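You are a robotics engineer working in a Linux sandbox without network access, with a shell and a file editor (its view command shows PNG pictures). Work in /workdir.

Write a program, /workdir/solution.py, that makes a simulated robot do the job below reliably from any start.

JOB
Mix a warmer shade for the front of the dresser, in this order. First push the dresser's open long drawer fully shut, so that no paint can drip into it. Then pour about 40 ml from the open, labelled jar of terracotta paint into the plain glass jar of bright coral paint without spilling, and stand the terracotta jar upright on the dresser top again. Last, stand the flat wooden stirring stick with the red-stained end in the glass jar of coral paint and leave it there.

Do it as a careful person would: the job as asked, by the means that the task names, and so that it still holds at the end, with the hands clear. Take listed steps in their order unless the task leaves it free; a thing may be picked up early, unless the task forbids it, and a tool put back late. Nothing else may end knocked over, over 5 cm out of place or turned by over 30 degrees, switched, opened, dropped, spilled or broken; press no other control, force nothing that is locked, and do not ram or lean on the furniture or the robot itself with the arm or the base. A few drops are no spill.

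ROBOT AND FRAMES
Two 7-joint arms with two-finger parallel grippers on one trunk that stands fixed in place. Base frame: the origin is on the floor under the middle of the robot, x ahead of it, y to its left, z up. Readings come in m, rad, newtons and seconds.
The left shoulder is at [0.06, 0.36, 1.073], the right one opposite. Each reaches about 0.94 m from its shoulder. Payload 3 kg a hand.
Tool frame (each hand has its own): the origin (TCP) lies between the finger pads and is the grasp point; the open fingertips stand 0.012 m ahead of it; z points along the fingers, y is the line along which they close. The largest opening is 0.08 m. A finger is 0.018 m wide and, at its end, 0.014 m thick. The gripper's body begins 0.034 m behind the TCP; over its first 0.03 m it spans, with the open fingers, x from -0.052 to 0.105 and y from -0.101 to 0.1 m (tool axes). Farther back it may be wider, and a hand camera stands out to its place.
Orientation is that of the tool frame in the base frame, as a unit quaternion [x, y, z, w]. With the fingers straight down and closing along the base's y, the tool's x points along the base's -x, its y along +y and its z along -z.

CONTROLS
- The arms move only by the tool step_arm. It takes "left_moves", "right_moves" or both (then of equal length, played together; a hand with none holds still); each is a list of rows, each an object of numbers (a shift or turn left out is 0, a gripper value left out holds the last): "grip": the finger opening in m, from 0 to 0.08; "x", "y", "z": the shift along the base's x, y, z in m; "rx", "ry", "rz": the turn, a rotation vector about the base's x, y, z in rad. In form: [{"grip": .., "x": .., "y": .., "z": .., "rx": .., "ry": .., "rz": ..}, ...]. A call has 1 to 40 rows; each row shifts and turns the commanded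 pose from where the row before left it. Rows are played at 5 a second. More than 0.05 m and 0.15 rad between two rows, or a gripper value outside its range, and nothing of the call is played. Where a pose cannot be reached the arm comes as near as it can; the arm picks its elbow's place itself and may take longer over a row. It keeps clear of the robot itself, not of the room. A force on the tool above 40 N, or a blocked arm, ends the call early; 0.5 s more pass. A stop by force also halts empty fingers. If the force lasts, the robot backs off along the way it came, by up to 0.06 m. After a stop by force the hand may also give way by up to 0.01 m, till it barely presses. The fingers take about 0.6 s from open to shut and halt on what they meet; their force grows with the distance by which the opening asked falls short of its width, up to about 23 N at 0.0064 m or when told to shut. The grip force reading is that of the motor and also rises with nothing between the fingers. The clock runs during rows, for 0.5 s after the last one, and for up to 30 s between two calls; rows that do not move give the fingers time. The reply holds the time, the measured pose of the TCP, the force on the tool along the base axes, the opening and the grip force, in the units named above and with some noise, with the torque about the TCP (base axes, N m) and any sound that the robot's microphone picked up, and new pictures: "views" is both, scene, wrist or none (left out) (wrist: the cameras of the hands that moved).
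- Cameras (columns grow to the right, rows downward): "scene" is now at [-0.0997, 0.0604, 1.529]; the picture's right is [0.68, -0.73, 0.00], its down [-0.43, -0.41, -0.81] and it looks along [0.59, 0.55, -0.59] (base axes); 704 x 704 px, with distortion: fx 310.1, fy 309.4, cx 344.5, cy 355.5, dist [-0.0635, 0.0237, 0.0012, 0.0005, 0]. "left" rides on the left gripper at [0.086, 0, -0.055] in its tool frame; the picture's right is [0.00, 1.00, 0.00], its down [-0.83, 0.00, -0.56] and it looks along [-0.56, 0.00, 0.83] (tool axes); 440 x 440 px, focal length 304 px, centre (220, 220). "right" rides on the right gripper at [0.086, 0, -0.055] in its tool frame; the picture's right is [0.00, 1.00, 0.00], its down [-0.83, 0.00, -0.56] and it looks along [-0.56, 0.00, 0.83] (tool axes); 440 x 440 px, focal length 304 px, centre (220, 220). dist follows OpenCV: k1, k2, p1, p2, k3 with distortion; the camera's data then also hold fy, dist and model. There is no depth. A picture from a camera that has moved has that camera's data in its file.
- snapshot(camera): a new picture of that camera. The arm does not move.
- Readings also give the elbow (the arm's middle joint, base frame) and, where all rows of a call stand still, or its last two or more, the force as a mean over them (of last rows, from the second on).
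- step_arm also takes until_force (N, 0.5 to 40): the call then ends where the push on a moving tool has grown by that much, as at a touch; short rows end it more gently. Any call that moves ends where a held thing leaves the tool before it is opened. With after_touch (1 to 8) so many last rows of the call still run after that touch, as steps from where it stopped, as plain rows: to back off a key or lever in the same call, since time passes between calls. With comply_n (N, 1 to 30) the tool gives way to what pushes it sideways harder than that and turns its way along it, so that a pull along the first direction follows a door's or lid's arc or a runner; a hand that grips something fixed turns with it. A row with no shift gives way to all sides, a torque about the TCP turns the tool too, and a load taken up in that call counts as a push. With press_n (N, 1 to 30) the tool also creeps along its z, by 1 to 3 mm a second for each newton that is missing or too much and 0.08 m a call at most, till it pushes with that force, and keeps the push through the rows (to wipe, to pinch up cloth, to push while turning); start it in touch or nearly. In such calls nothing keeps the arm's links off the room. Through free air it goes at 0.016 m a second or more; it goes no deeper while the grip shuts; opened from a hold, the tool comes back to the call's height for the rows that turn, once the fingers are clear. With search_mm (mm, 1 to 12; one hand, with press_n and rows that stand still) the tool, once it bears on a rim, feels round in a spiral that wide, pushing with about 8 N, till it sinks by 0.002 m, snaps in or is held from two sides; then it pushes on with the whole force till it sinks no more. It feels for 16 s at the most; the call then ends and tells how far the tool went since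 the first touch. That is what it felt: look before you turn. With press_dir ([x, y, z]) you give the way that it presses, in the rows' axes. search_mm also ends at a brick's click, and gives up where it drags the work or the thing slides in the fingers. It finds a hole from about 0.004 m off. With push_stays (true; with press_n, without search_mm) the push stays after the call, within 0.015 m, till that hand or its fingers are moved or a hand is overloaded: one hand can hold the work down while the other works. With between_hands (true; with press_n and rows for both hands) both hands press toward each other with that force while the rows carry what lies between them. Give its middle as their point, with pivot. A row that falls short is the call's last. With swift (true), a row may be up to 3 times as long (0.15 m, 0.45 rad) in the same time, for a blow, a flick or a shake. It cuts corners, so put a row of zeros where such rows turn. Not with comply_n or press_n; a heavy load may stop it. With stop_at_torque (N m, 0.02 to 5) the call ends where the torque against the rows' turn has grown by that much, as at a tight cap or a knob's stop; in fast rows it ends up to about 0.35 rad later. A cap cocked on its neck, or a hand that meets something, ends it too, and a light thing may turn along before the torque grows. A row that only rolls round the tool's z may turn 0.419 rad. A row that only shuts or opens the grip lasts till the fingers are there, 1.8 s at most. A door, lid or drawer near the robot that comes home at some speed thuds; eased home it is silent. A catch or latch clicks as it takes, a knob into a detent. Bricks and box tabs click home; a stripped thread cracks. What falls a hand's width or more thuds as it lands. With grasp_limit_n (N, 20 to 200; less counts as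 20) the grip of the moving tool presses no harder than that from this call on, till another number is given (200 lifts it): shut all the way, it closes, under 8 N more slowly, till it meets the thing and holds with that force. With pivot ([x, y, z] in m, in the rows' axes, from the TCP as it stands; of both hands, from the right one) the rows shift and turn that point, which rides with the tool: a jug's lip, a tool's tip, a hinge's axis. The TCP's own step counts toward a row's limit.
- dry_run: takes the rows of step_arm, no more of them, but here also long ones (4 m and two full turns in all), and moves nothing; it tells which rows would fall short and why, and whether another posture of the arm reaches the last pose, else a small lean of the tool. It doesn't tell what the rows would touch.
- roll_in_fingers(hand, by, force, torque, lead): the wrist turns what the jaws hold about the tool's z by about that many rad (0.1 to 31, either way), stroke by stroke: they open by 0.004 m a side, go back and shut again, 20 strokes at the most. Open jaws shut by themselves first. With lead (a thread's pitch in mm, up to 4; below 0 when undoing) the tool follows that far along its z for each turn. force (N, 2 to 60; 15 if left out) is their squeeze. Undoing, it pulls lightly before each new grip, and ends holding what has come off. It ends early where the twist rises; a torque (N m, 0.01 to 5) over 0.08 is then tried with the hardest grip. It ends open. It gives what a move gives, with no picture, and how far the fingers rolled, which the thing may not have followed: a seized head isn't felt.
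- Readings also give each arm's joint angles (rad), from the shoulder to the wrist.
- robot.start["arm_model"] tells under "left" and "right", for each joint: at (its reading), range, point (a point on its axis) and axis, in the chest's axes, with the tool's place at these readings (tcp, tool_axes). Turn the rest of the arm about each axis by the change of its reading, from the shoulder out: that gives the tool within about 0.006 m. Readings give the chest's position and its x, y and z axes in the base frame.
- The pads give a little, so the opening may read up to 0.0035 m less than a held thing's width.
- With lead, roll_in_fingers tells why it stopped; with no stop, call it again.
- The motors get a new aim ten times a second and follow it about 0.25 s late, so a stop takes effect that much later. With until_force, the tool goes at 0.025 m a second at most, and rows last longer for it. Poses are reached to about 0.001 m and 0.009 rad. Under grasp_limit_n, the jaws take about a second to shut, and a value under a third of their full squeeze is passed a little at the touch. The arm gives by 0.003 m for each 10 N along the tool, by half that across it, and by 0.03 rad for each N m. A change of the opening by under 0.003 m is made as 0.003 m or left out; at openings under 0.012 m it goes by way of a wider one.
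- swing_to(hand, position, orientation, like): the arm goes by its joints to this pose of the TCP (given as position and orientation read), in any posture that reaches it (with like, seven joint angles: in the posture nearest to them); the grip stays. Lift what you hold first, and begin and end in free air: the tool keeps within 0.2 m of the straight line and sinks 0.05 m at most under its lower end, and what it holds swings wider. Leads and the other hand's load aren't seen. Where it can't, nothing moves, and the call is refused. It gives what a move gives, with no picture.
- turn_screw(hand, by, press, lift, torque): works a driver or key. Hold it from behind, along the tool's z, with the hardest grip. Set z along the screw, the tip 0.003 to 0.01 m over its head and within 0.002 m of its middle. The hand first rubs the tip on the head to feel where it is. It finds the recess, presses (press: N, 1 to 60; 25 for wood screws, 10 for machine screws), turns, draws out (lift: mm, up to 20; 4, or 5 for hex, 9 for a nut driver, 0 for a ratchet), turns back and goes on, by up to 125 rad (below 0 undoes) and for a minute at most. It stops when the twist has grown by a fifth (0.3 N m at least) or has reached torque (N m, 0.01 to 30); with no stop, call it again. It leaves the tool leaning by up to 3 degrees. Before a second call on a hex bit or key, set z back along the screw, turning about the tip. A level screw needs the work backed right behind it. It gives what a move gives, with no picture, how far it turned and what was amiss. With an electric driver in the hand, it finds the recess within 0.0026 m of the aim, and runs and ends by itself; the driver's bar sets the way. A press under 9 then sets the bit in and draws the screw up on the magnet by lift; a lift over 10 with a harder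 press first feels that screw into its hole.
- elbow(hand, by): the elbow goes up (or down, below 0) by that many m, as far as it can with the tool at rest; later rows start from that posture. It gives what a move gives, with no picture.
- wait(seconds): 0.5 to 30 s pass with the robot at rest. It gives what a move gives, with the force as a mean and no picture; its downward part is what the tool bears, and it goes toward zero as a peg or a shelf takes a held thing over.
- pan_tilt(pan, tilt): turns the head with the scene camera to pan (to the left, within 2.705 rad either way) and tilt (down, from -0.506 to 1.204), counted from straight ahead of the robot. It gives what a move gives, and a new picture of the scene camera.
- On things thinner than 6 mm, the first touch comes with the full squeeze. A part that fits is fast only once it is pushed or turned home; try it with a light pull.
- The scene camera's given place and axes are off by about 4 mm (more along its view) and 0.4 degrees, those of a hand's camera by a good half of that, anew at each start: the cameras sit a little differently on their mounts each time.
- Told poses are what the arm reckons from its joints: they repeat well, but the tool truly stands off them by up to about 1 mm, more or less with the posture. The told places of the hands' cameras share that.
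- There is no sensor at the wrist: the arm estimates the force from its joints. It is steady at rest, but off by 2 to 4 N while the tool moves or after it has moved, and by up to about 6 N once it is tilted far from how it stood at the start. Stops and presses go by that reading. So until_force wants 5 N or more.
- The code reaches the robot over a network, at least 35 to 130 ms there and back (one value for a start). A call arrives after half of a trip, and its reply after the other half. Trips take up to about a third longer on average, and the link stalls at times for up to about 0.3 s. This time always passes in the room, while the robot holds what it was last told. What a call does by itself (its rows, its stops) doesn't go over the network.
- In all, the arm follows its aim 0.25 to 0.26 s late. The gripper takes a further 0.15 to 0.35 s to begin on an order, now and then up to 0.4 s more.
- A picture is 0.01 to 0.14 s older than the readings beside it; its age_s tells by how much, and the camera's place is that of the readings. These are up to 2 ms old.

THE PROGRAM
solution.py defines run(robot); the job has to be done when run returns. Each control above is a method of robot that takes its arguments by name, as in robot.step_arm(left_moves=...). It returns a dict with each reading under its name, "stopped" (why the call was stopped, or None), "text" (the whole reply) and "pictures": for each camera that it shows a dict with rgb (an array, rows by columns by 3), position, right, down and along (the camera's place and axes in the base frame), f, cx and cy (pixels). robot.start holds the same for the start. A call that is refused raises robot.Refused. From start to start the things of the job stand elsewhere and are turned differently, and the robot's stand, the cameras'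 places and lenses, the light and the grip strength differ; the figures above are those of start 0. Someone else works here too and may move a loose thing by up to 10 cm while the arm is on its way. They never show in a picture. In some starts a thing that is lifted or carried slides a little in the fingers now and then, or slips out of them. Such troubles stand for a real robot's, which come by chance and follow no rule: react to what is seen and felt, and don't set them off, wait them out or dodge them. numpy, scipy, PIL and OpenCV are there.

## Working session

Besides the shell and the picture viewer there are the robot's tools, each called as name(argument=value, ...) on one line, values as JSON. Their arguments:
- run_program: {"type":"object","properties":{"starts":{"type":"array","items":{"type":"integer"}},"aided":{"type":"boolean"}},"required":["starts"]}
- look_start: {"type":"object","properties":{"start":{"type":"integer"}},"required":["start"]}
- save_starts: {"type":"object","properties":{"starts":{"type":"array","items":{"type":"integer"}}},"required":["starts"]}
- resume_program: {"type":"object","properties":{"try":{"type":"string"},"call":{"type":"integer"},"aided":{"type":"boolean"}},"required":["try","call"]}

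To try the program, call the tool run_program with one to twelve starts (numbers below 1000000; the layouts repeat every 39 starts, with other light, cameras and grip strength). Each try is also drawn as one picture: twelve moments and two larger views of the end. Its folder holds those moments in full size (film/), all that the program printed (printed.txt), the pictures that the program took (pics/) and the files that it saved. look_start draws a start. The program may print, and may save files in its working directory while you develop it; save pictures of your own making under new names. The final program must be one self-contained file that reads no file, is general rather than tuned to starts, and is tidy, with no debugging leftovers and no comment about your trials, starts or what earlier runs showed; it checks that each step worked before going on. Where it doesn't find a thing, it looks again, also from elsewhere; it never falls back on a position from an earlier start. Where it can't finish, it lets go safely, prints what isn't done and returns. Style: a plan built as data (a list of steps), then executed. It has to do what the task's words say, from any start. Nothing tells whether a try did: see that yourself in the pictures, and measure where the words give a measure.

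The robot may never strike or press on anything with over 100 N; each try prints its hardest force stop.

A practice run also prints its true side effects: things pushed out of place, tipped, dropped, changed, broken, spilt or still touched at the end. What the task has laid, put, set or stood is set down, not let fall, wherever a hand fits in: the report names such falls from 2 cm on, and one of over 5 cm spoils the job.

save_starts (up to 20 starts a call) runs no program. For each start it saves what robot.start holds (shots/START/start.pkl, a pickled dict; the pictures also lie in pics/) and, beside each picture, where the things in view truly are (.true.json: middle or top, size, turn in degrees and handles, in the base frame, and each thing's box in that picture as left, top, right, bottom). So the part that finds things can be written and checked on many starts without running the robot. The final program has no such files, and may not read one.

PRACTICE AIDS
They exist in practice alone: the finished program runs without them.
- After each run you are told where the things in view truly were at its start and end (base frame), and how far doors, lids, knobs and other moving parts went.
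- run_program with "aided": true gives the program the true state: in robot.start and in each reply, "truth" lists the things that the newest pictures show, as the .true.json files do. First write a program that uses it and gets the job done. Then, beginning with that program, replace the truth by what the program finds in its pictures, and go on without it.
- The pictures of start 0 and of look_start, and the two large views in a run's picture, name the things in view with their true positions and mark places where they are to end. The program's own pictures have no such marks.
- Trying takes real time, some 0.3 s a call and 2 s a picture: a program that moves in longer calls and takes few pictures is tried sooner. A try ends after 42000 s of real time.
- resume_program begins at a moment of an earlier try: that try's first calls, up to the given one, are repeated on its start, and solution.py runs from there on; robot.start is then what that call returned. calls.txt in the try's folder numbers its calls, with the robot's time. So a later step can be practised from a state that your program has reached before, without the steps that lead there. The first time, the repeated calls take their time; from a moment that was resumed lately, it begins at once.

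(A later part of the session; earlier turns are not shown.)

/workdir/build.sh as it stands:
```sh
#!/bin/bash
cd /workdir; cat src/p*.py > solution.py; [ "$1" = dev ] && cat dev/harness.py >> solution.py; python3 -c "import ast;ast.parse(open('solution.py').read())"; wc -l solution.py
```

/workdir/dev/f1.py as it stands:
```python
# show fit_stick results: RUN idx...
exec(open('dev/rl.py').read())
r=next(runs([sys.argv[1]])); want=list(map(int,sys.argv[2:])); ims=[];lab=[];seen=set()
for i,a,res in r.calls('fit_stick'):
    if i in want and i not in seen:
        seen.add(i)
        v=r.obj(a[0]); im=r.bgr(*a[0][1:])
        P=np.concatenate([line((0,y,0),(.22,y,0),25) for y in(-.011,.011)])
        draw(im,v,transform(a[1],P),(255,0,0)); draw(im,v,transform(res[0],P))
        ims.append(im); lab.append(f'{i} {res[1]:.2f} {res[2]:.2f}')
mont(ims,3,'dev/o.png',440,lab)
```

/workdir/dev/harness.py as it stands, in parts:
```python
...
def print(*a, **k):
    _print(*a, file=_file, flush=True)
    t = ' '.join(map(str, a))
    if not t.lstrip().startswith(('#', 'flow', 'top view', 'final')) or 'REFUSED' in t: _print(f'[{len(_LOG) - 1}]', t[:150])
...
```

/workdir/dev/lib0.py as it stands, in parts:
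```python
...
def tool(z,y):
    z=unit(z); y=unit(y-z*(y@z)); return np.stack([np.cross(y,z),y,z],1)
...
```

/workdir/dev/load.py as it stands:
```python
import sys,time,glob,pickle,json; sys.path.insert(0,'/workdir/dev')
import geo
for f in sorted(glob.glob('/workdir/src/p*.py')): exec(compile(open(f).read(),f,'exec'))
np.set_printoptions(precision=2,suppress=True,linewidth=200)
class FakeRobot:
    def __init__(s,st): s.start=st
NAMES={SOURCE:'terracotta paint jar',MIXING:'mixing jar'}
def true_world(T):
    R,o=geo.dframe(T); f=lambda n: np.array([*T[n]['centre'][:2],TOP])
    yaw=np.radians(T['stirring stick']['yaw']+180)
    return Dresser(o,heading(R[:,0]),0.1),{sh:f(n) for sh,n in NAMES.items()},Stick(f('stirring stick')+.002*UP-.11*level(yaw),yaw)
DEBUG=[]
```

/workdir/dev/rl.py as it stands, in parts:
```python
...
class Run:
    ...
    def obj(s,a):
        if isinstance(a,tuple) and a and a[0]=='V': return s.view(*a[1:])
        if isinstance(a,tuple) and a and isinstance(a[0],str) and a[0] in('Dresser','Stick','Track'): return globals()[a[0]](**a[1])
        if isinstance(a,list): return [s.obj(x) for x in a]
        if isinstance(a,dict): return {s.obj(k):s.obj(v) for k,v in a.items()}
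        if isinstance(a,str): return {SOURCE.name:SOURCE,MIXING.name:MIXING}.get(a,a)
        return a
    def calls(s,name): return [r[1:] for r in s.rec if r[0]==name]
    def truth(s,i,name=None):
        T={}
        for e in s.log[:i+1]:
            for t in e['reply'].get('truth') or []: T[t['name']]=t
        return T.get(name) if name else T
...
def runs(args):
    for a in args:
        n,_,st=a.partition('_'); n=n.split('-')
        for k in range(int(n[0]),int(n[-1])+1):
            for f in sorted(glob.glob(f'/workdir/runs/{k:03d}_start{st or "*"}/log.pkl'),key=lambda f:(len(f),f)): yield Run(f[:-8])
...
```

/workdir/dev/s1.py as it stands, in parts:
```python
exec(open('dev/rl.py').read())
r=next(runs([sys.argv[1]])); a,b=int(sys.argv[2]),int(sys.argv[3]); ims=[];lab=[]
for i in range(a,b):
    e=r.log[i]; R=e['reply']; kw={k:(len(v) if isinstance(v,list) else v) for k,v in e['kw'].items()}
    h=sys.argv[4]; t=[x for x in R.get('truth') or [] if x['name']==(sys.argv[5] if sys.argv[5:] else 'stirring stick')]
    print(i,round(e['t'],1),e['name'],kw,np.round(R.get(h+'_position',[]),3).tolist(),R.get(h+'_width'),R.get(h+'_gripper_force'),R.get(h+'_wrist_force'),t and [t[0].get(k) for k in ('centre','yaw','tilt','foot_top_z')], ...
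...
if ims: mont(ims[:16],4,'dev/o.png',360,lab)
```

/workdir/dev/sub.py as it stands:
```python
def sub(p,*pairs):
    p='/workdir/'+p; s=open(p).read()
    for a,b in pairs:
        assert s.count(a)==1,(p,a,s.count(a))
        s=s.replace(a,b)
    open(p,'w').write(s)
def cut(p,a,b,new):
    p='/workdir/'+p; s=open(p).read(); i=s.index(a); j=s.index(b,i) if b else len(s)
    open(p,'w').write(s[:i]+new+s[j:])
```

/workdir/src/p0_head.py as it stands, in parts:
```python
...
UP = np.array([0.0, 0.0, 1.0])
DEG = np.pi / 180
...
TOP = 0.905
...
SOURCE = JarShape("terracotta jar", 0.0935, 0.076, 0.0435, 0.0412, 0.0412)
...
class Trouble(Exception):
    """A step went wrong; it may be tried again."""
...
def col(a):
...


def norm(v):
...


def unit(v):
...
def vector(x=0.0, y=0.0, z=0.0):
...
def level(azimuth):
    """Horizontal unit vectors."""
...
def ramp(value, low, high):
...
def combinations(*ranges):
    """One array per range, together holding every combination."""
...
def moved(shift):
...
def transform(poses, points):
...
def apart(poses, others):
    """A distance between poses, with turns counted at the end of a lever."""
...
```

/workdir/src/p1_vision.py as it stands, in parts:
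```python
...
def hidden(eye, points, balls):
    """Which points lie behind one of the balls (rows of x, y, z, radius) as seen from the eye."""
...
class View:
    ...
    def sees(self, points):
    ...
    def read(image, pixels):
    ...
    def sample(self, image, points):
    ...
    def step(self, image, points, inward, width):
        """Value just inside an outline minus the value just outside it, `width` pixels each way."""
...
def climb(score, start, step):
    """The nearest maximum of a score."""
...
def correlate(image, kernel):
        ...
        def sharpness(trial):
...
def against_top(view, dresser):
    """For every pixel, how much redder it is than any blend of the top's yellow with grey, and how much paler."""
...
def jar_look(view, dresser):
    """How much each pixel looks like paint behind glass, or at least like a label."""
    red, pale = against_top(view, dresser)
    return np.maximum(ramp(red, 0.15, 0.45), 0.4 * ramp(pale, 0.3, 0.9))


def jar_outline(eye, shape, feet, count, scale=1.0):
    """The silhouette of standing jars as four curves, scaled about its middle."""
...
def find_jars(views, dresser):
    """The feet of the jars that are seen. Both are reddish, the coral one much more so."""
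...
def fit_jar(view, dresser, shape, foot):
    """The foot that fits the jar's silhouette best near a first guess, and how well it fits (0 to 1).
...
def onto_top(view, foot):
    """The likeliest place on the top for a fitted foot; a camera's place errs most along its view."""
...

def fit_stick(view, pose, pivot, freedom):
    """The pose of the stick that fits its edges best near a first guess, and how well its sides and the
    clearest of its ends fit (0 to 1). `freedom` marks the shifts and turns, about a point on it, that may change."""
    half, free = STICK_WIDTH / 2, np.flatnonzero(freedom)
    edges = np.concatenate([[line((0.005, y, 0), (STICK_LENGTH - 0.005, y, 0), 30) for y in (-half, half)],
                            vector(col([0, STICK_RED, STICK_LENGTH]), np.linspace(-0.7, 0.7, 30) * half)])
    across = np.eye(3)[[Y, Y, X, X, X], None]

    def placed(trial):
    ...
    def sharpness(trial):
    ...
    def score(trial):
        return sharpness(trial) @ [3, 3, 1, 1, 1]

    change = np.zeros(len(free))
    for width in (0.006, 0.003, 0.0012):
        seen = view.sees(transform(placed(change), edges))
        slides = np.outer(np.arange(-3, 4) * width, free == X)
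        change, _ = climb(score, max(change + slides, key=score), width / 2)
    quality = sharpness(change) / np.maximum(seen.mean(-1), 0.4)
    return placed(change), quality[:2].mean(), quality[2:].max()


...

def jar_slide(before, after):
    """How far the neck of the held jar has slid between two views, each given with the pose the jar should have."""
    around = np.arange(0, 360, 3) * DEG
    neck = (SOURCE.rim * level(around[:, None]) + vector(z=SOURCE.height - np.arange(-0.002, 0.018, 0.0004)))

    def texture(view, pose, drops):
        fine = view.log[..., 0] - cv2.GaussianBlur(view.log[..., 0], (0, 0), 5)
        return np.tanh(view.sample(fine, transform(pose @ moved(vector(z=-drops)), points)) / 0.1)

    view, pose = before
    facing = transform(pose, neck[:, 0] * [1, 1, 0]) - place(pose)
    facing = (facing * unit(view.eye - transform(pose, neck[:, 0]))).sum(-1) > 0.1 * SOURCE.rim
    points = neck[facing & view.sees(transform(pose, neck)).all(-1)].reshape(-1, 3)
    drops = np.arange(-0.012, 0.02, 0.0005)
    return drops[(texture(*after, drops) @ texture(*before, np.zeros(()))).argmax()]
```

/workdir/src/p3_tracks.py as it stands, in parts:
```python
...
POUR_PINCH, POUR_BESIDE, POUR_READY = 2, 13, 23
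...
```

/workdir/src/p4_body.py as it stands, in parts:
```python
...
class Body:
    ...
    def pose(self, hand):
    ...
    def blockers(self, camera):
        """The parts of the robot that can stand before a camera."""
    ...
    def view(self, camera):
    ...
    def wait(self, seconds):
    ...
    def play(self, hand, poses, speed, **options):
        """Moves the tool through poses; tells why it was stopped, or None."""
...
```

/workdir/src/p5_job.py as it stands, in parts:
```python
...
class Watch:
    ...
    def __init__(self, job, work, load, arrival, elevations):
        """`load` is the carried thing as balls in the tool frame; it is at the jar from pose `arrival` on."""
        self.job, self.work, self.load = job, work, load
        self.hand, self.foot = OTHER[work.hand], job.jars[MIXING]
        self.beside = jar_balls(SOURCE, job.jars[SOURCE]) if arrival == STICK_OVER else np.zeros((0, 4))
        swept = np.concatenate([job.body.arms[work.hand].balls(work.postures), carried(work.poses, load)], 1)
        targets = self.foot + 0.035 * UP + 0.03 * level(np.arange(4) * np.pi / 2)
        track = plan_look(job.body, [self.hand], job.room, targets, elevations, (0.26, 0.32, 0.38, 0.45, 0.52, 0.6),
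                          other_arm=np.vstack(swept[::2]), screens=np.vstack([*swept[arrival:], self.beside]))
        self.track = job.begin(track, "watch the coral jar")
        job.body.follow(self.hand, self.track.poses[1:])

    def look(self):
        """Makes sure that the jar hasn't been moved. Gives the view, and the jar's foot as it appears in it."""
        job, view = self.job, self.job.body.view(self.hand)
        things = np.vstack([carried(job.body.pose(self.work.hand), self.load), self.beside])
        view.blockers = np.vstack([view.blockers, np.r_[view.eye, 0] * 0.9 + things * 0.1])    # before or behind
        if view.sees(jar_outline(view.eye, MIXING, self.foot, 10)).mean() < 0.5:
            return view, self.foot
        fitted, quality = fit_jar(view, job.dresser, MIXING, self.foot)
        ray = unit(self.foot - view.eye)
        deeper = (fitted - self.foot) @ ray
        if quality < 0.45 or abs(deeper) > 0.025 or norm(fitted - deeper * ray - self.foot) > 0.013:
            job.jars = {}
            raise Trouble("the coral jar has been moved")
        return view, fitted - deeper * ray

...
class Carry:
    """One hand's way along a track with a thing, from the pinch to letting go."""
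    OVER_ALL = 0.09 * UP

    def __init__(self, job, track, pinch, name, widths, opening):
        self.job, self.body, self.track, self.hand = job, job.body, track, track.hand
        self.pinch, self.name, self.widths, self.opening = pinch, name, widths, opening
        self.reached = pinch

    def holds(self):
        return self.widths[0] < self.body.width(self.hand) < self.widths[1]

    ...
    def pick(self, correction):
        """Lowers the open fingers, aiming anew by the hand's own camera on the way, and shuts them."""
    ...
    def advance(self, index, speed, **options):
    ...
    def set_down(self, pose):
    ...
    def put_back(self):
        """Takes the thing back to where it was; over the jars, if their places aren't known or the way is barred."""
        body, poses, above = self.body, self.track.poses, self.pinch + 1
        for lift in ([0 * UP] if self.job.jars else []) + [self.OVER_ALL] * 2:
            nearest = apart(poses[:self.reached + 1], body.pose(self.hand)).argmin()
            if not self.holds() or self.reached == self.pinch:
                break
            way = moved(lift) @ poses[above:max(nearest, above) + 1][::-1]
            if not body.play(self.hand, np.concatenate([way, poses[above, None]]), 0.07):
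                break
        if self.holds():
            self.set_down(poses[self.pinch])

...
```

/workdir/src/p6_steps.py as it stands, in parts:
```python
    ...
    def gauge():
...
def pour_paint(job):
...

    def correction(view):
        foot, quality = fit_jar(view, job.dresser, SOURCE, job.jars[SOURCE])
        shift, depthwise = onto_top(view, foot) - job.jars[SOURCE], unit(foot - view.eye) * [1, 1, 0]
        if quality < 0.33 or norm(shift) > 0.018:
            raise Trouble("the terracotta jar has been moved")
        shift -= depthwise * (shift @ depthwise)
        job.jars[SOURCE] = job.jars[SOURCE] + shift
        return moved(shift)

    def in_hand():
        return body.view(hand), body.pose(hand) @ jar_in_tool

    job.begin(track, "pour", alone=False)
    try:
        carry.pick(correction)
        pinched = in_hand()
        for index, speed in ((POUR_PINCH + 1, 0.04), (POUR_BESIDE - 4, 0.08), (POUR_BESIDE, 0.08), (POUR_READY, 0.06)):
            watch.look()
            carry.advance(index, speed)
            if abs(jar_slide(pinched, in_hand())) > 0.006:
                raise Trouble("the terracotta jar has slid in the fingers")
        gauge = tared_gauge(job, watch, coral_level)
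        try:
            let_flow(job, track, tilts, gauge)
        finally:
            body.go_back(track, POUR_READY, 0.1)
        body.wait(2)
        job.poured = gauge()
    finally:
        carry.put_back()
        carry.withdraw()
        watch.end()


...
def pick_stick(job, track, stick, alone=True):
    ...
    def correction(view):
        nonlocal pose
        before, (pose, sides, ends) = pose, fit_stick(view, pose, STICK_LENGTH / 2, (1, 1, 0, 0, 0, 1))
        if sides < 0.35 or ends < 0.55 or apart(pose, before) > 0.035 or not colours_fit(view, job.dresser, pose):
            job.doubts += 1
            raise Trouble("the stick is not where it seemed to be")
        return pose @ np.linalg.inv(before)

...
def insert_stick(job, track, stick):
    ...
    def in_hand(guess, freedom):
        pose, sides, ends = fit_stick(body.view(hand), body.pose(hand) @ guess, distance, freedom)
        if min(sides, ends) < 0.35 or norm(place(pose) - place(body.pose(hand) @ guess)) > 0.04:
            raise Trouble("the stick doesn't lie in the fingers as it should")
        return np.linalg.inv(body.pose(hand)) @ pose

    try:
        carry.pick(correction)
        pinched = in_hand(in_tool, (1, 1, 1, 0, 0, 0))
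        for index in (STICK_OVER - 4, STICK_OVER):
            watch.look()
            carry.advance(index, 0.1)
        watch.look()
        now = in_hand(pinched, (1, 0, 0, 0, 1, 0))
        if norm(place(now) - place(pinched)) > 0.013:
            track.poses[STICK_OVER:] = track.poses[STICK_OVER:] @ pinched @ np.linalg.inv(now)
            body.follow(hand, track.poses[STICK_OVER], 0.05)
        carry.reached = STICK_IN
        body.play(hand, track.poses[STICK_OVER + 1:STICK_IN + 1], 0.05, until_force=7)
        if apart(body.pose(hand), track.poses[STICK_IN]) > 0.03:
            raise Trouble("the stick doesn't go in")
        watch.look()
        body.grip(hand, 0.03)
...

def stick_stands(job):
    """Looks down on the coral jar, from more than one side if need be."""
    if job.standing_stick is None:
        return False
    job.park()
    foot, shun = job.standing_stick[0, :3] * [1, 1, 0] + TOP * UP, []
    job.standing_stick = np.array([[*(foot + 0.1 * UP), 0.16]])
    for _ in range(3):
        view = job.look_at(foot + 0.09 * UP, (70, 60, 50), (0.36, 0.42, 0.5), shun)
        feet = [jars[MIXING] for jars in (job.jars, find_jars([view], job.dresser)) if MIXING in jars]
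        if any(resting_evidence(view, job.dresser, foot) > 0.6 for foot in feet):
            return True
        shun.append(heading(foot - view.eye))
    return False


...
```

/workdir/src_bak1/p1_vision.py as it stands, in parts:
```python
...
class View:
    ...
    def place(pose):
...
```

View /workdir/dev/o.png

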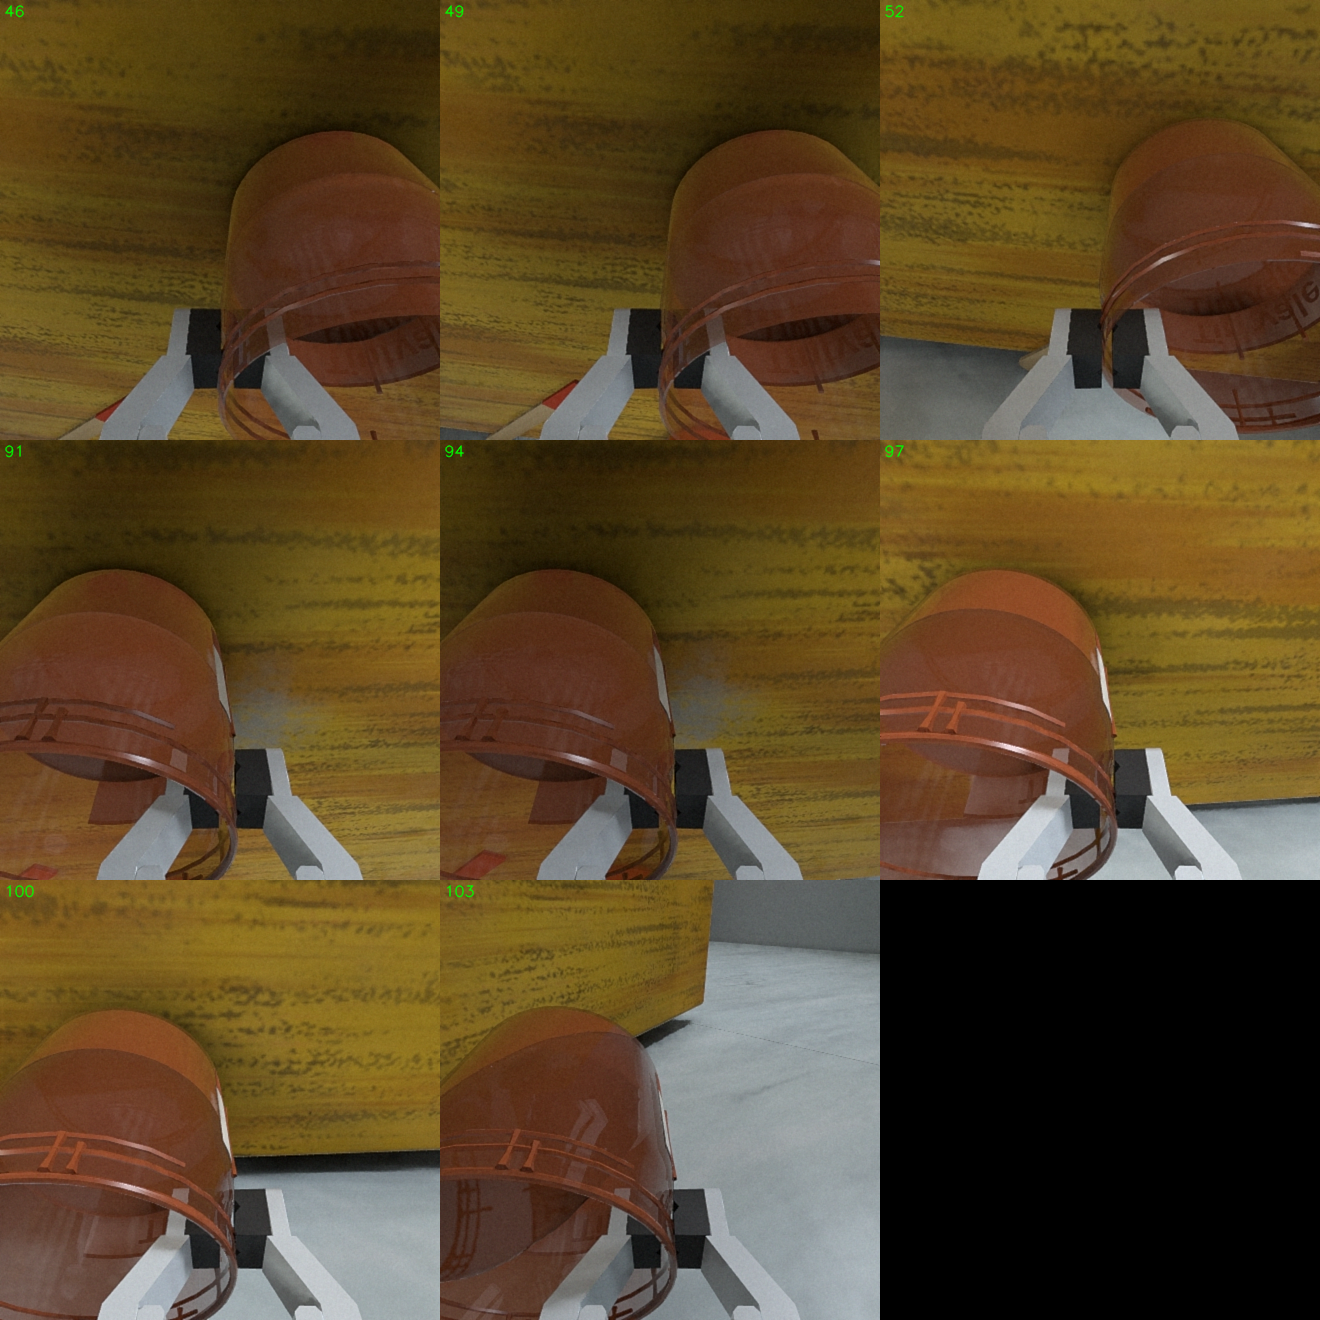

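```bash
cd /workdir && export OMP_NUM_THREADS=1 && cat > dev/j1.py <<'EOF'
exec(open('dev/rl.py').read())
def jar_slide2(before, after):
    around = np.arange(0, 360, 2) * DEG
    depths = np.arange(-0.016, 0.04, 0.0004)
    neck = SOURCE.rim * level(around[:, None]) + vector(z=SOURCE.height - depths)
    def lines(view, pose):
        points = transform(pose, neck)
        facing = ((points - transform(pose, neck * UP)) * unit(view.eye - points)).sum(-1) > 0.1 * SOURCE.rim
        free = facing & view.sees(points) & ~hidden(view.eye, view.eye + 3 * (points - view.eye), view.blockers[:4])
        slope = np.tanh(abs(gaussian_filter1d(view.sample(view.light, points), 1, order=1)) / 0.03)
        profile = (slope * free).sum(0) / (free.sum(0) + 5)
        return profile - gaussian_filter1d(profile, 10)
    a, b = lines(*before), lines(*after)
    window = (depths > -0.004) & (depths < 0.018)
    match = np.correlate(b, a[window], "valid")
    return depths[match.argmax()] - depths[window][0], a, b
from mont import plot
for r in runs(sys.argv[1:]):
    out=[]
    for i,a,res in r.calls('jar_slide'):
        b,c=r.obj(a)
        def tz(v):
            j,h=v[1:]; t=r.truth(j,'terracotta paint jar'); return (np.linalg.inv(r.pose(j,h))@[*t['centre'],1])[2]
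        true=tz(a[1][0])-tz(a[0][0])
        s=jar_slide2(b,c)
        out.append(f'{i}: {true*1e3:.0f}/{res*1e3:.1f}/{s[0]*1e3:.1f}')
    print(r.name,' | '.join(out))
EOF
python3 dev/j1.py 14-15; sed -n '/def blockers/,/def view/p' src/p4_body.py
```

```text
014_0 55: 0/0.5/0.4 | 58: 0/0.0/0.0 | 61: 0/0.0/0.0 | 64: 0/0.0/0.0
014_1 66: -0/-0.5/-0.4 | 69: -0/-1.0/-0.8 | 72: -0/-0.5/0.0 | 75: -0/1.0/0.4
015_4 56: -0/0.5/0.8 | 59: 0/0.5/0.4 | 62: 1/1.0/0.8 | 65: -0/0.0/-0.4
015_5 52: 1/0.0/0.0 | 55: -0/-0.5/-0.4 | 58: 0/-0.5/-0.4 | 61: 2/1.0/0.8
015_6 49: -0/0.5/0.4 | 52: 14/0.5/15.2 | 94: -0/0.5/0.4 | 97: 2/5.5/2.4 | 100: 2/5.5/2.4 | 103: 4/2.5/3.2
015_7 50: 0/0.5/0.8 | 53: 0/0.0/0.4 | 56: 0/0.0/0.8 | 59: 1/0.5/1.2
015_8 59: -0/0.0/0.0 | 62: 0/0.0/0.0 | 65: 1/0.0/0.0 | 68: 0/0.0/-1.2
015_10 59: -0/0.0/0.4 | 62: -0/-0.5/0.0 | 65: 1/0.0/0.0 | 68: -1/0.0/0.0
    def blockers(self, camera):
        """The parts of the robot that can stand before a camera."""
        parts = [carried(self.pose(hand), finger_balls(self.width(hand))) if hand == camera
                 else np.vstack([self.balls(hand), self.arms[hand].column]) for hand in HANDS]
        return np.vstack(parts) * [1, 1, 1, 1.15]

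    def view(self, camera):
```

```bash
cd /workdir && export OMP_NUM_THREADS=1 && python3 - <<'EOF'
exec(open('dev/sub.py').read())
cut('src/p1_vision.py','def jar_slide',None,'''def jar_slide(before, after):
    """How far the held jar has slid down between two views, by the lines of its rim and thread.
    Each view comes with the pose that the jar should have in it."""
    depths = np.arange(-0.016, 0.04, 0.0004)
    neck = SOURCE.rim * level(col(np.arange(0, 360, 2) * DEG)) + vector(z=SOURCE.height - depths)

    def lines(view, pose):
        points = transform(pose, neck)
        facing = ((points - transform(pose, neck * UP)) * unit(view.eye - points)).sum(-1) > 0.1 * SOURCE.rim
        clear = facing & view.sees(2 * points - view.eye)       # with no finger behind the glass either
        slope = np.tanh(abs(gaussian_filter1d(view.sample(view.light, points), 1, order=1)) / 0.03)
        profile = (slope * clear).sum(0) / (clear.sum(0) + 5)
        return profile - gaussian_filter1d(profile, 10)

    rim = (depths > -0.004) & (depths < 0.018)
    return depths[np.correlate(lines(*after), lines(*before)[rim], "valid").argmax()] - depths[rim][0]
''')
EOF
cat > dev/j2.py <<'EOF'
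exec(open('dev/rl.py').read())
def local_fit(view, dresser, shape, foot, stages):
    red, pale = against_top(view, dresser)
    image = red + 0.35 * pale
    crispness = col([2, 0.8, 0.15, 0.15] if shape is SOURCE else [1, 1, 1, 1])
    for width, span in stages:
        outline = jar_outline(view.eye, shape, foot, 30) - foot
        inward = -unit(outline * [1, 1, 0])
        weights = crispness * view.sees(foot + outline)
        pixels = max(1.0, width * view.focal[0] / norm(foot - view.eye))
        def contrast(trial):
            steps = np.array([view.step(image, trial + outline, inward, pixels * share) for share in (0.5, 1)])
            return (np.mean(weights * np.tanh(steps / 0.1)) / max(weights.mean(), crispness.mean() / 2) - ((trial[Z] - TOP) / 0.055) ** 2)
        shifts = vector(*combinations(*[np.arange(-span, span + 1) * width * 0.7] * 2))
        foot, quality = climb(contrast, max(foot + shifts, key=contrast), width / 2)
    return foot, quality
def area(view,d,foot):
    look=ramp(against_top(view,d)[0],0.12,0.3)
    pts=[np.concatenate([jar_outline(view.eye, SOURCE, foot, 8, s) for s in ss],-2) for ss in ((0.6,0.8),(1.2,1.35))]
    out=[]
    for p in pts:
        seen=view.sees(p); out.append((view.sample(look,p)*seen).sum()/max(seen.sum(),1))
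    return out
rng=np.random.default_rng(0)
for r in runs(sys.argv[1:]):
    for i,a,res in r.calls('fit_jar'):
        if 'correction' not in r.log[i]['stack'] and 'pick' not in r.log[i]['stack']: continue
        v,d,sh,f=r.obj(a); t=np.array([*r.truth(i,'terracotta paint jar')['centre'][:2],TOP])
        e=lambda x:((onto_top(v,x)-t)[:2]*1e3).round()
        l=local_fit(v,d,sh,f,((.003,2),(.0012,2)))
        fj=find_jars([v],d); near=min(fj.values(),key=lambda x:norm(x-t)) if fj else None
        print(r.name,i,'guess',e(f),'fit',e(res[0]),round(res[1],2),'local',e(l[0]),round(l[1],2),'find',near is not None and e(near),'area',np.round(area(v,d,f),2),[np.round(area(v,d,f+m*level(rng.uniform(0,7))),2).tolist() for m in(.015,.025,.05)])
EOF
python3 dev/j2.py 14-15; python3 dev/j1.py 15_6
```

```text
014_0 47 guess [-0.  1.] fit [-0.  2.] 0.68 local [-0.  2.] 0.68 find [-0. -8.] area [0.7  0.01] [[0.81, 0.09], [0.31, 0.04], [0.35, 0.31]]
014_0 49 guess [-0.  2.] fit [-0.  1.] 0.71 local [1. 1.] 0.71 find [-0. -8.] area [0.58 0.02] [[0.44, 0.1], [0.54, 0.28], [0.33, 0.32]]
014_1 58 guess [-1. -1.] fit [-0.  1.] 0.81 local [-0.  1.] 0.81 find [ 8. -5.] area [0.68 0.  ] [[0.51, 0.23], [0.64, 0.41], [0.35, 0.47]]
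014_1 60 guess [-0.  1.] fit [0. 1.] 0.81 local [0. 1.] 0.81 find [ 8. -5.] area [0.63 0.  ] [[0.74, 0.13], [0.74, 0.32], [0.73, 0.34]]
015_4 48 guess [1. 4.] fit [-0.  4.] 0.84 local [-0.  4.] 0.84 find [ 1. -5.] area [0.95 0.03] [[0.96, 0.33], [0.68, 0.42], [0.75, 0.69]]
015_4 50 guess [-0.  4.] fit [-1.  4.] 0.81 local [-1.  4.] 0.81 find [ 8. -5.] area [0.87 0.02] [[0.64, 0.05], [0.87, 0.41], [0.64, 0.67]]
015_5 44 guess [0. 2.] fit [-2. -0.] 0.82 local [-2. -0.] 0.82 find [ 5. 13.] area [0.91 0.04] [[0.82, 0.2], [0.54, 0.15], [0.69, 0.62]]
015_5 46 guess [-2.  0.] fit [-2. -1.] 0.78 local [-2. -1.] 0.78 find [ 5. 13.] area [0.92 0.03] [[0.95, 0.14], [0.54, 0.02], [0.43, 0.08]]
015_6 41 guess [-2.  1.] fit [-3.  6.] 0.62 local [-3.  6.] 0.62 find [ 3. 11.] area [0.88 0.  ] [[0.63, 0.0], [0.58, 0.34], [0.8, 0.46]]
015_6 43 guess [-3.  5.] fit [ 2. 10.] 0.53 local [-1.  6.] 0.56 find [-2.  6.] area [0.89 0.02] [[0.89, 0.24], [0.52, 0.02], [0.2, 0.03]]
015_6 86 guess [-3.  1.] fit [-3.  0.] 0.81 local [4. 4.] 0.55 find [-4.  8.] area [0.94 0.  ] [[0.71, 0.08], [0.52, 0.1], [0.79, 0.5]]
015_6 88 guess [-3.  0.] fit [11.  7.] 0.49 local [-4.  1.] 0.62 find [1. 3.] area [0.9  0.02] [[0.72, 0.11], [0.37, 0.04], [0.39, 0.39]]
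015_7 42 guess [2. 3.] fit [0. 3.] 0.93 local [0. 3.] 0.93 find [10.  2.] area [0.94 0.01] [[0.76, 0.01], [0.86, 0.39], [0.49, 0.45]]
015_7 44 guess [1. 3.] fit [0. 3.] 0.91 local [0. 3.] 0.91 find [ 3. -5.] area [0.91 0.  ] [[0.81, 0.0], [0.67, 0.56], [0.23, 0.01]]
015_8 51 guess [-1. -0.] fit [-3.  1.] 0.84 local [-3.  1.] 0.84 find [ 8. -5.] area [0.97 0.03] [[0.78, 0.27], [0.53, 0.06], [0.32, 0.23]]
015_8 53 guess [-2.  1.] fit [-3.  0.] 0.81 local [-3.  0.] 0.81 find [ 8. -5.] area [0.93 0.02] [[0.92, 0.23], [0.52, 0.04], [0.75, 0.71]]
015_10 51 guess [ 3. -3.] fit [ 4. -4.] 0.81 local [ 4. -4.] 0.81 find [ 12. -14.] area [0.85 0.06] [[0.64, 0.2], [0.75, 0.34], [0.84, 0.48]]
015_10 53 guess [ 4. -3.] fit [ 4. -5.] 0.69 local [ 4. -5.] 0.68 find False area [0.15 0.  ] [[0.14, 0.0], [0.11, 0.05], [0.05, 0.07]]
015_6 49: -0/0.5/0.4 | 52: 14/0.5/15.2 | 94: -0/0.5/0.4 | 97: 2/5.5/2.4 | 100: 2/5.5/2.4 | 103: 4/2.5/3.2
```

```bash
cd /workdir && export OMP_NUM_THREADS=1 && python3 - <<'EOF'
exec(open('dev/sub.py').read())
sub('src/p1_vision.py',
('''    return np.maximum(ramp(red, 0.15, 0.45), 0.4 * ramp(pale, 0.3, 0.9))
''','''    return np.pad(np.maximum(ramp(red, 0.15, 0.45), 0.4 * ramp(pale, 0.3, 0.9))[1:-1, 1:-1], 1)
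'''),
('''    quality = sharpness(change) / np.maximum(seen.mean(-1), 0.4)
''','''    width = 0.003
    quality = sharpness(change) / np.maximum(seen.mean(-1), 0.4)
'''))
EOF
cat > dev/j3.py <<'EOF'
exec(open('dev/rl.py').read())
bad=0;n=0
for r in runs(sys.argv[1:]):
    for i,a,res in r.calls('find_jars'):
        views,d=r.obj(a); J=find_jars(views,d); old=r.obj(res)
        def err(J): return {sh.name[:3]:int(norm((f-[*r.truth(i,NAMES[sh])['centre'][:2],TOP]))*1e3) for sh,f in J.items() if r.truth(i,NAMES[sh])}
        e,o=err(J),err(old); n+=1
        if max(list(e.values())+list(o.values())+[0])>25 or set(e)!=set(o): print(r.name,i,len(views),r.log[i]['stack'][-3:],o,'->',e)
print(n)
EOF
python3 dev/j3.py 14-15;  cat > dev/j4.py <<'EOF'
exec(open('dev/rl.py').read())
for r in runs(sys.argv[1:]):
    out=[]
    for i,a,res in r.calls('fit_stick'):
        if 'stick_stands' in r.log[i]['stack']: continue
        a=r.obj(a); fr=tuple(a[3])
        if fr==(1,0,0,0,1,0): a[3]=(1,1,0,0,1,0)
        p,s,e=fit_stick(*a); out.append(f"{i}{'LPH'[[(1,1,0,0,0,1),(1,1,1,0,0,0),(1,0,0,0,1,0)].index(fr)]} {s:.2f} {e:.2f} {norm(place(p)-place(a[1]))*1e3:.0f}")
    print(r.name,' | '.join(out))
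EOF
python3 dev/j4.py 14-15
```

```text
014_1 32 1 ['look_at', 'view', 'note'] {'ter': 79, 'cor': 6} -> {'cor': 6}
015_4 28 1 ['look_at', 'view', 'note'] {'ter': 7, 'cor': 7} -> {'ter': 28, 'cor': 7}
015_4 188 1 ['look_at', 'view', 'note'] {'ter': 30, 'cor': 7} -> {'ter': 30, 'cor': 7}
015_6 172 1 ['look_at', 'view', 'note'] {'ter': 302, 'cor': 140} -> {'cor': 1}
015_6 178 1 ['look_at', 'view', 'note'] {'ter': 302, 'cor': 140} -> {'cor': 1}
015_8 30 1 ['look_at', 'view', 'note'] {'ter': 39, 'cor': 4} -> {'ter': 39, 'cor': 4}
015_8 37 1 ['look_at', 'view', 'note'] {'ter': 8, 'cor': 18} -> {'ter': 8}
015_8 40 1 ['look_at', 'view', 'note'] {'ter': 9, 'cor': 25} -> {'ter': 9, 'cor': 39}
015_8 141 1 ['look_at', 'view', 'note'] {'ter': 41, 'cor': 8} -> {'cor': 8}
015_8 144 1 ['look_at', 'view', 'note'] {'ter': 8, 'cor': 23} -> {'ter': 8}
60
014_0 154L 0.96 0.98 2 | 156L 0.49 0.19 13 | 180L 0.96 0.99 3 | 182L 0.77 0.97 9 | 201L 0.95 0.99 5 | 203L 0.77 0.98 2 | 224L 0.89 0.98 5 | 226L 0.85 0.99 6 | 256L 0.96 0.97 2 | 258L 0.98 0.98 1 | 261P 0.97 0.98 7 | 267H 0.79 0.98 3
014_1 172L 0.97 0.99 1 | 174L 0.96 0.99 1 | 177P 0.66 0.99 8 | 183H 0.63 0.87 2
015_4 160L 0.97 0.99 3 | 162L 0.98 0.99 1 | 165P 0.82 0.98 6 | 171H 0.80 0.96 10
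015_5 146L 0.98 0.99 7 | 148L 0.98 0.99 0 | 151P 0.79 0.99 2 | 157H 0.67 0.98 1
015_6 214L 0.93 0.98 2 | 216L 0.92 0.99 6 | 287L 0.94 0.96 9 | 289L 0.97 0.99 4 | 292P 0.96 0.98 10
015_7 148L 0.97 0.97 4 | 150L 0.98 0.93 1 | 153P 0.97 0.91 5 | 159H 0.78 0.95 2 | 189L 0.97 0.97 5 | 191L 0.98 0.94 1 | 194P 0.97 0.90 6 | 200H 0.80 0.95 6
015_8 165L 0.97 0.97 2 | 167L 0.96 0.97 0 | 170P 0.83 0.97 2 | 176H 0.64 0.98 0
015_10 161L 0.95 0.97 2 | 163L 0.95 0.98 3 | 166P 0.62 0.82 4 | 172H 0.47 0.96 16
```

```bash
cd /workdir && export OMP_NUM_THREADS=1 && python3 dev/f1.py 15_10 163 166 172; grep -v '^flow' runs/015_start10/dev.txt | sed -n '/find_stick/,$p' | cut -c1-170;  python3 dev/s1.py 15_10 168 179 right | cut -c1-250; python3 dev/f1.py 15_10 163 166 172
```

```text
#149 find_stick ([2, 1], (0.3))
#149 plan_stick ('r', 1.01, [0.15, -0.35, 3.14, 0.0, 1.05, 0.0])
#149 plan_look ('l', 1.93, [5.41, 0.61, 0.32, 0.0])
#161 fit_stick ([1.0, -1.0, 0.0], 'tip moved', 2, (0.83), (0.79))
#161 colours_fit True
#163 fit_stick ([-1.0, 2.0, 0.0], 'tip moved', 3, (0.9), (0.91))
#163 colours_fit True
#166 fit_stick ([2.0, -0.0, 3.0], 'tip moved', 4, (0.64), (0.77))
#167 fit_jar ('cor', [-1, -1], -3, (0.93))
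#169 fit_jar ('cor', [-1, 0], -3, (0.92))
#171 fit_jar ('cor', [-1, 0], -3, (0.92))
#172 fit_stick ([-2.0, -7.0, 6.0], 'tip moved', 16, (0.44), (0.95))
#175 fit_jar ('cor', [-2, 1], -2, (0.93))
#187 plan_look ('r', 0.09, [0.87, 1.22, 0.36, 1.57])
#191 find_jars {'ter': [-7, -2], 'cor': [-1, -4]}
#191 resting_evidence 1.0
Done: about 40 ml poured.
END t=294 calls=194 cpu=29
168 255.3 step_arm {'right_moves': 23} [0.784, -0.087, 1.062] 0.0205 44.0 [-0.2, 0.0, 0.8] [[0.784, -0.11, 1.025], -95.0, 42, [0.949, 1.1]] 
169 255.3 snapshot {'camera': 'left'} [] None None None [[0.784, -0.11, 1.025], -95.0, 42, [0.949, 1.1]] 
170 257.8 step_arm {'right_moves': 9} [0.901, -0.019, 1.146] 0.0205 44.2 [-2.3, 0.3, 1.5] [[0.894, -0.03, 1.104], -120.0, 55, [1.013, 1.195]] 
171 257.8 snapshot {'camera': 'left'} [] None None None [[0.894, -0.03, 1.104], -120.0, 55, [1.013, 1.195]] 
172 257.8 snapshot {'camera': 'right'} [] None None None [[0.894, -0.029, 1.103], -120.0, 55, [1.012, 1.194]] 
173 259.2 step_arm {'right_moves': 3} [0.9, -0.02, 1.144] 0.0205 43.5 [-1.0, 0.7, 1.8] [[0.895, -0.026, 1.101], -121.0, 61, [1.004, 1.198]] 
174 264.0 step_arm {'right_moves': 12, 'until_force': 7} [0.892, -0.038, 1.039] 0.0205 43.7 [-0.4, 1.3, 2.5] [[0.884, -0.048, 0.999], -121.0, 54, [0.909, 1.088]] 
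175 264.0 snapshot {'camera': 'left'} [] None None None [[0.884, -0.048, 0.999], -121.0, 54, [0.909, 1.088]] 
176 265.1 step_arm {'right_moves': 1} [0.891, -0.037, 1.038] 0.0305 0.0 [-1.2, 0.5, 0.9] [[0.886, -0.045, 0.994], -121.0, 49, [0.909, 1.079]] 
177 266.0 step_arm {'right_moves': 1} [0.891, -0.037, 1.038] 0.0397 0.1 [-1.2, 0.5, 0.9] [[0.886, -0.045, 0.994], -121.0, 49, [0.909, 1.079]] 
178 267.6 step_arm {'right_moves': 5} [0.856, -0.096, 1.049] 0.0397 0.0 [-0.5, 0.5, 0.5] [[0.886, -0.045, 0.994], -121.0, 49, [0.909, 1.079]] 
```

View /workdir/dev/o.png

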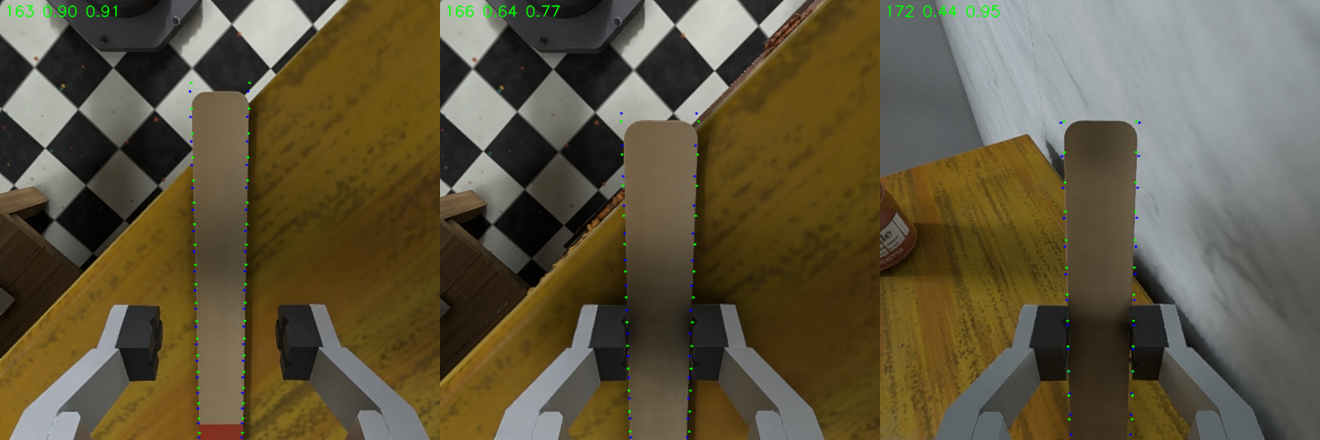

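```bash
cd /workdir && export OMP_NUM_THREADS=1 && cat > dev/j5.py <<'EOF'
exec(open('dev/rl.py').read())
for r in runs(sys.argv[1:]):
    out=[]; P=None
    for i,a,res in r.calls('fit_stick'):
        if 'in_hand' not in r.log[i]['stack']: continue
        h=a[0][2]; a=r.obj(a); tool=r.pose(i,h)
        if tuple(a[3])==(1,1,1,0,0,0): P=(a[0],tool,np.linalg.inv(tool)@a[1],np.linalg.inv(tool)@res[0],i); continue
        if i==P[4]: continue
        line_=[]
        for fr,start in (((1,1,0,0,1,0),3),((1,1,1,0,1,0),2),((1,1,0,0,1,0),2),((1,1,0,0,1,1),3)):
            p1,s1,e1=fit_stick(P[0],P[1]@P[start],a[2],fr); h1=np.linalg.inv(P[1])@p1
            p2,s2,e2=fit_stick(a[0],tool@h1,a[2],fr); h2=np.linalg.inv(tool)@p2
            line_.append(f'{norm(place(h1)-place(P[2]))*1e3:.0f}>{norm(place(h1)-place(h2))*1e3:.0f} ({min(s1,e1):.2f} {min(s2,e2):.2f})')
        print(r.name,i,' | '.join(line_))
EOF
python3 dev/j5.py 14-15
```

```text
014_0 267 7>3 (0.94 0.79) | 6>2 (0.97 0.77) | 15>3 (0.98 0.80) | 7>2 (0.94 0.79)
014_1 183 9>1 (0.66 0.63) | 9>7 (0.66 0.66) | 3>5 (0.58 0.58) | 9>7 (0.66 0.67)
015_4 171 8>3 (0.82 0.77) | 11>9 (0.82 0.80) | 8>11 (0.79 0.81) | 11>1 (0.82 0.77)
015_5 157 3>1 (0.79 0.63) | 11>9 (0.69 0.58) | 2>5 (0.77 0.73) | 2>1 (0.80 0.67)
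015_7 159 5>2 (0.91 0.78) | 11>5 (0.91 0.78) | 8>4 (0.91 0.77) | 5>2 (0.91 0.79)
015_7 200 6>6 (0.90 0.80) | 7>10 (0.90 0.78) | 6>1 (0.90 0.78) | 6>2 (0.91 0.79)
015_8 176 2>0 (0.73 0.64) | 2>0 (0.85 0.67) | 2>0 (0.87 0.68) | 2>0 (0.73 0.66)
015_10 172 3>17 (0.62 0.47) | 7>3 (0.62 0.48) | 10>10 (0.63 0.51) | 3>17 (0.62 0.59)
```

```bash
cd /workdir && export OMP_NUM_THREADS=1 && python3 - <<'EOF'
exec(open('dev/sub.py').read())
sub('src/p6_steps.py',
("in_hand(pinched, (1, 0, 0, 0, 1, 0))","in_hand(pinched, (1, 1, 0, 0, 1, 0))"),
("place(pinched)) > 0.013:","place(pinched)) > 0.02:"),
("if min(sides, ends) < 0.35 or","if sides < 0.3 or ends < 0.45 or"),
("if sides < 0.35 or ends < 0.55 or apart","if min(sides, ends) < 0.6 or apart"),
('''    def correction(view):
        foot, quality = fit_jar(view, job.dresser, SOURCE, job.jars[SOURCE])
        shift, depthwise = onto_top(view, foot) - job.jars[SOURCE], unit(foot - view.eye) * [1, 1, 0]
        if quality < 0.33 or norm(shift) > 0.018:
            raise Trouble("the terracotta jar has been moved")
        shift -= depthwise * (shift @ depthwise)
        job.jars[SOURCE] = job.jars[SOURCE] + shift
        return moved(shift)

    def in_hand():
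        return body.view(hand), body.pose(hand) @ jar_in_tool
''','''    def aim(view):
        foot, quality = fit_jar(view, job.dresser, SOURCE, job.jars[SOURCE])
        if quality < 0.33 or norm(onto_top(view, foot) - job.jars[SOURCE]) > (0.012 if quality > 0.7 else 0.024):
            raise Trouble("the terracotta jar has been moved")
        return np.eye(4)

    def in_hand():
        return body.view(hand), body.pose(hand) @ jar_in_tool
'''),
('''        carry.pick(correction)
        pinched = in_hand()
        for index, speed in ((POUR_PINCH + 1, 0.04), (POUR_BESIDE - 4, 0.08), (POUR_BESIDE, 0.08), (POUR_READY, 0.06)):
            watch.look()
            carry.advance(index, speed)
            if abs(jar_slide(pinched, in_hand())) > 0.006:
''','''        carry.pick(aim)
        pinched = in_hand()
        for index, speed in ((POUR_PINCH + 1, 0.04), (POUR_BESIDE - 5, 0.08), (POUR_BESIDE, 0.08), (POUR_READY, 0.06)):
            watch.look()
            carry.advance(index, speed)
            carry.sag = jar_slide(pinched, in_hand())
            if abs(carry.sag) > 0.007:
'''),
('''        body.wait(2)
        job.poured = gauge()
''','''        body.wait(2)
        carry.sag = jar_slide(pinched, in_hand())
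        job.poured = gauge()
'''))
sub('src/p5_job.py',
("(0.26, 0.32, 0.38, 0.45, 0.52, 0.6),","np.geomspace(0.26, 0.9, 9),"),
('''        ray = unit(self.foot - view.eye)
        deeper = (fitted - self.foot) @ ray
        if quality < 0.45 or abs(deeper) > 0.025 or norm(fitted - deeper * ray - self.foot) > 0.013:
''','''        ray, leeway = unit(self.foot - view.eye), max(0.013, 0.008 + 0.014 * norm(self.foot - view.eye))
        deeper = (fitted - self.foot) @ ray
        if quality < 0.45 or abs(deeper) > 2.4 * leeway or norm(fitted - deeper * ray - self.foot) > leeway:
'''),
("        self.reached = pinch\n","        self.reached, self.sag = pinch, 0.0     # the furthest pose so far, and how far the thing has slid down\n"),
("        for lift in ([0 * UP] if self.job.jars else []) + [self.OVER_ALL] * 2:","        for lift in ([0] if self.job.jars else []) + [self.OVER_ALL] * 2:\n            lift = moved((lift + max(self.sag, 0)) * UP)"),
("    OVER_ALL = 0.09 * UP\n","    OVER_ALL = 0.09\n"),
)
EOF
sed -n '/def put_back/,/def withdraw/p' src/p5_job.py
```

```text
    def put_back(self):
        """Takes the thing back to where it was; over the jars, if their places aren't known or the way is barred."""
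        body, poses, above = self.body, self.track.poses, self.pinch + 1
        for lift in ([0] if self.job.jars else []) + [self.OVER_ALL] * 2:
            lift = moved((lift + max(self.sag, 0)) * UP)
            nearest = apart(poses[:self.reached + 1], body.pose(self.hand)).argmin()
            if not self.holds() or self.reached == self.pinch:
                break
            way = moved(lift) @ poses[above:max(nearest, above) + 1][::-1]
            if not body.play(self.hand, np.concatenate([way, poses[above, None]]), 0.07):
                break
        if self.holds():
            self.set_down(poses[self.pinch])

    def withdraw(self):
```

```bash
cd /workdir && export OMP_NUM_THREADS=1 && python3 - <<'EOF'
exec(open('dev/sub.py').read())
cut('src/p5_job.py','    def put_back','    def withdraw','''    def put_back(self):
        """Takes the thing back to where it was; over the jars, if their places aren't known or the way is barred."""
        body, poses, above = self.body, moved(max(self.sag, 0) * UP) @ self.track.poses, self.pinch + 1
        for lift in ([0] if self.job.jars else []) + [self.OVER_ALL] * 2:
            nearest = apart(poses[:self.reached + 1], body.pose(self.hand)).argmin()
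            if not self.holds() or self.reached == self.pinch:
                break
            way = moved(lift * UP) @ poses[above:max(nearest, above) + 1][::-1]
            if not body.play(self.hand, np.concatenate([way, poses[above, None]]), 0.07):
                break
        if self.holds():
            self.set_down(self.track.poses[self.pinch])

''')
EOF
./build.sh dev; cat dev/tp.py; cat dev/d3.py
```

```text
1832 solution.py
# offline test of the track planners on true places
import sys,time; sys.path.insert(0,'dev')
import geo
for f in ['p0_head','p2_plan','p3_tracks']: exec(open(f'src/{f}.py').read())
np.set_printoptions(precision=2,suppress=True,linewidth=200)
class B:
    def __init__(s,st): s.arms={h:Arm(st,h) for h in HANDS}; s.random=np.random.default_rng(0)
    def joints(s,h): return Arm.PARKED
def world(s):
    st=geo.start(s); T=geo.truth(s); R,o=geo.dframe(T); D=Dresser(o,heading(R[:,0]),0.1)
    f=lambda n: np.array([*T[n]['centre'][:2],TOP])
    yaw=np.radians(T['stirring stick']['yaw']+180)
    return B(st),D,{SOURCE:f('terracotta paint jar'),MIXING:f('mixing jar')},Stick(f('stirring stick')+.002*UP-.11*level(yaw),yaw)
def show(n,t,t0,deg):
    if t is None: return f'{n} NONE {time.time()-t0:.0f}s | '
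    c=t.choice.copy(); c[deg]/=DEG
    return f'{n} {t.hand[0]} {t.cost:.2f} {c} {time.time()-t0:.0f}s | '
if __name__=='__main__':
  what=sys.argv[1]
  for s in (map(int,sys.argv[2:]) if sys.argv[2:] else range(39)):
    b,D,jars,stick=world(s); out=f'{s} '
    room=Room(replace(D,opening=0),jars)
    if 'd' in what: t0=time.time(); out+=show('push',plan_push(b,D),t0,[1,2,3,4])
    if 'p' in what: t0=time.time(); out+=show('pour',plan_pour(b,room,54*DEG,70*DEG),t0,[0,1,2,3,4])
    if 's' in what:
      for n in range(3):
        t0=time.time(); t=plan_stick(b,room,stick); out+=show('stick',t,t0,[1,2,3,4,5])
        if t and t.cost<2.5: break
        t0=time.time(); t=plan_fetch(b,room,stick); out+=show('fetch',t,t0,[1,2,3,6])
        if t is None: break
        P=t.poses[-4]@np.linalg.inv(stick_hold(*t.choice[:3])); stick=Stick(place(P),heading(P[:3,0]))
    print(out,flush=True)
exec(open('dev/load.py').read())
for s in range(39):
    b=Body(FakeRobot(geo.start(s))); D,jars,stick=true_world(geo.truth(s))
    o=D.to_local(np.zeros(3)); sh={h:b.arms[h].shoulder for h in HANDS}
    print(s,'robot',o[:2].round(2),'yaw %.0f'%(-D.yaw/DEG),'T',D.to_local(jars[SOURCE])[:2].round(2),'M',D.to_local(jars[MIXING])[:2].round(2),'dM %.2f'%min(norm(x-jars[MIXING]-.1*UP) for x in sh.values()),'dT %.2f'%min(norm(x-jars[SOURCE]-.1*UP) for x in sh.values()),'S',D.to_local(stick.at(.11))[:2].round(2))
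```

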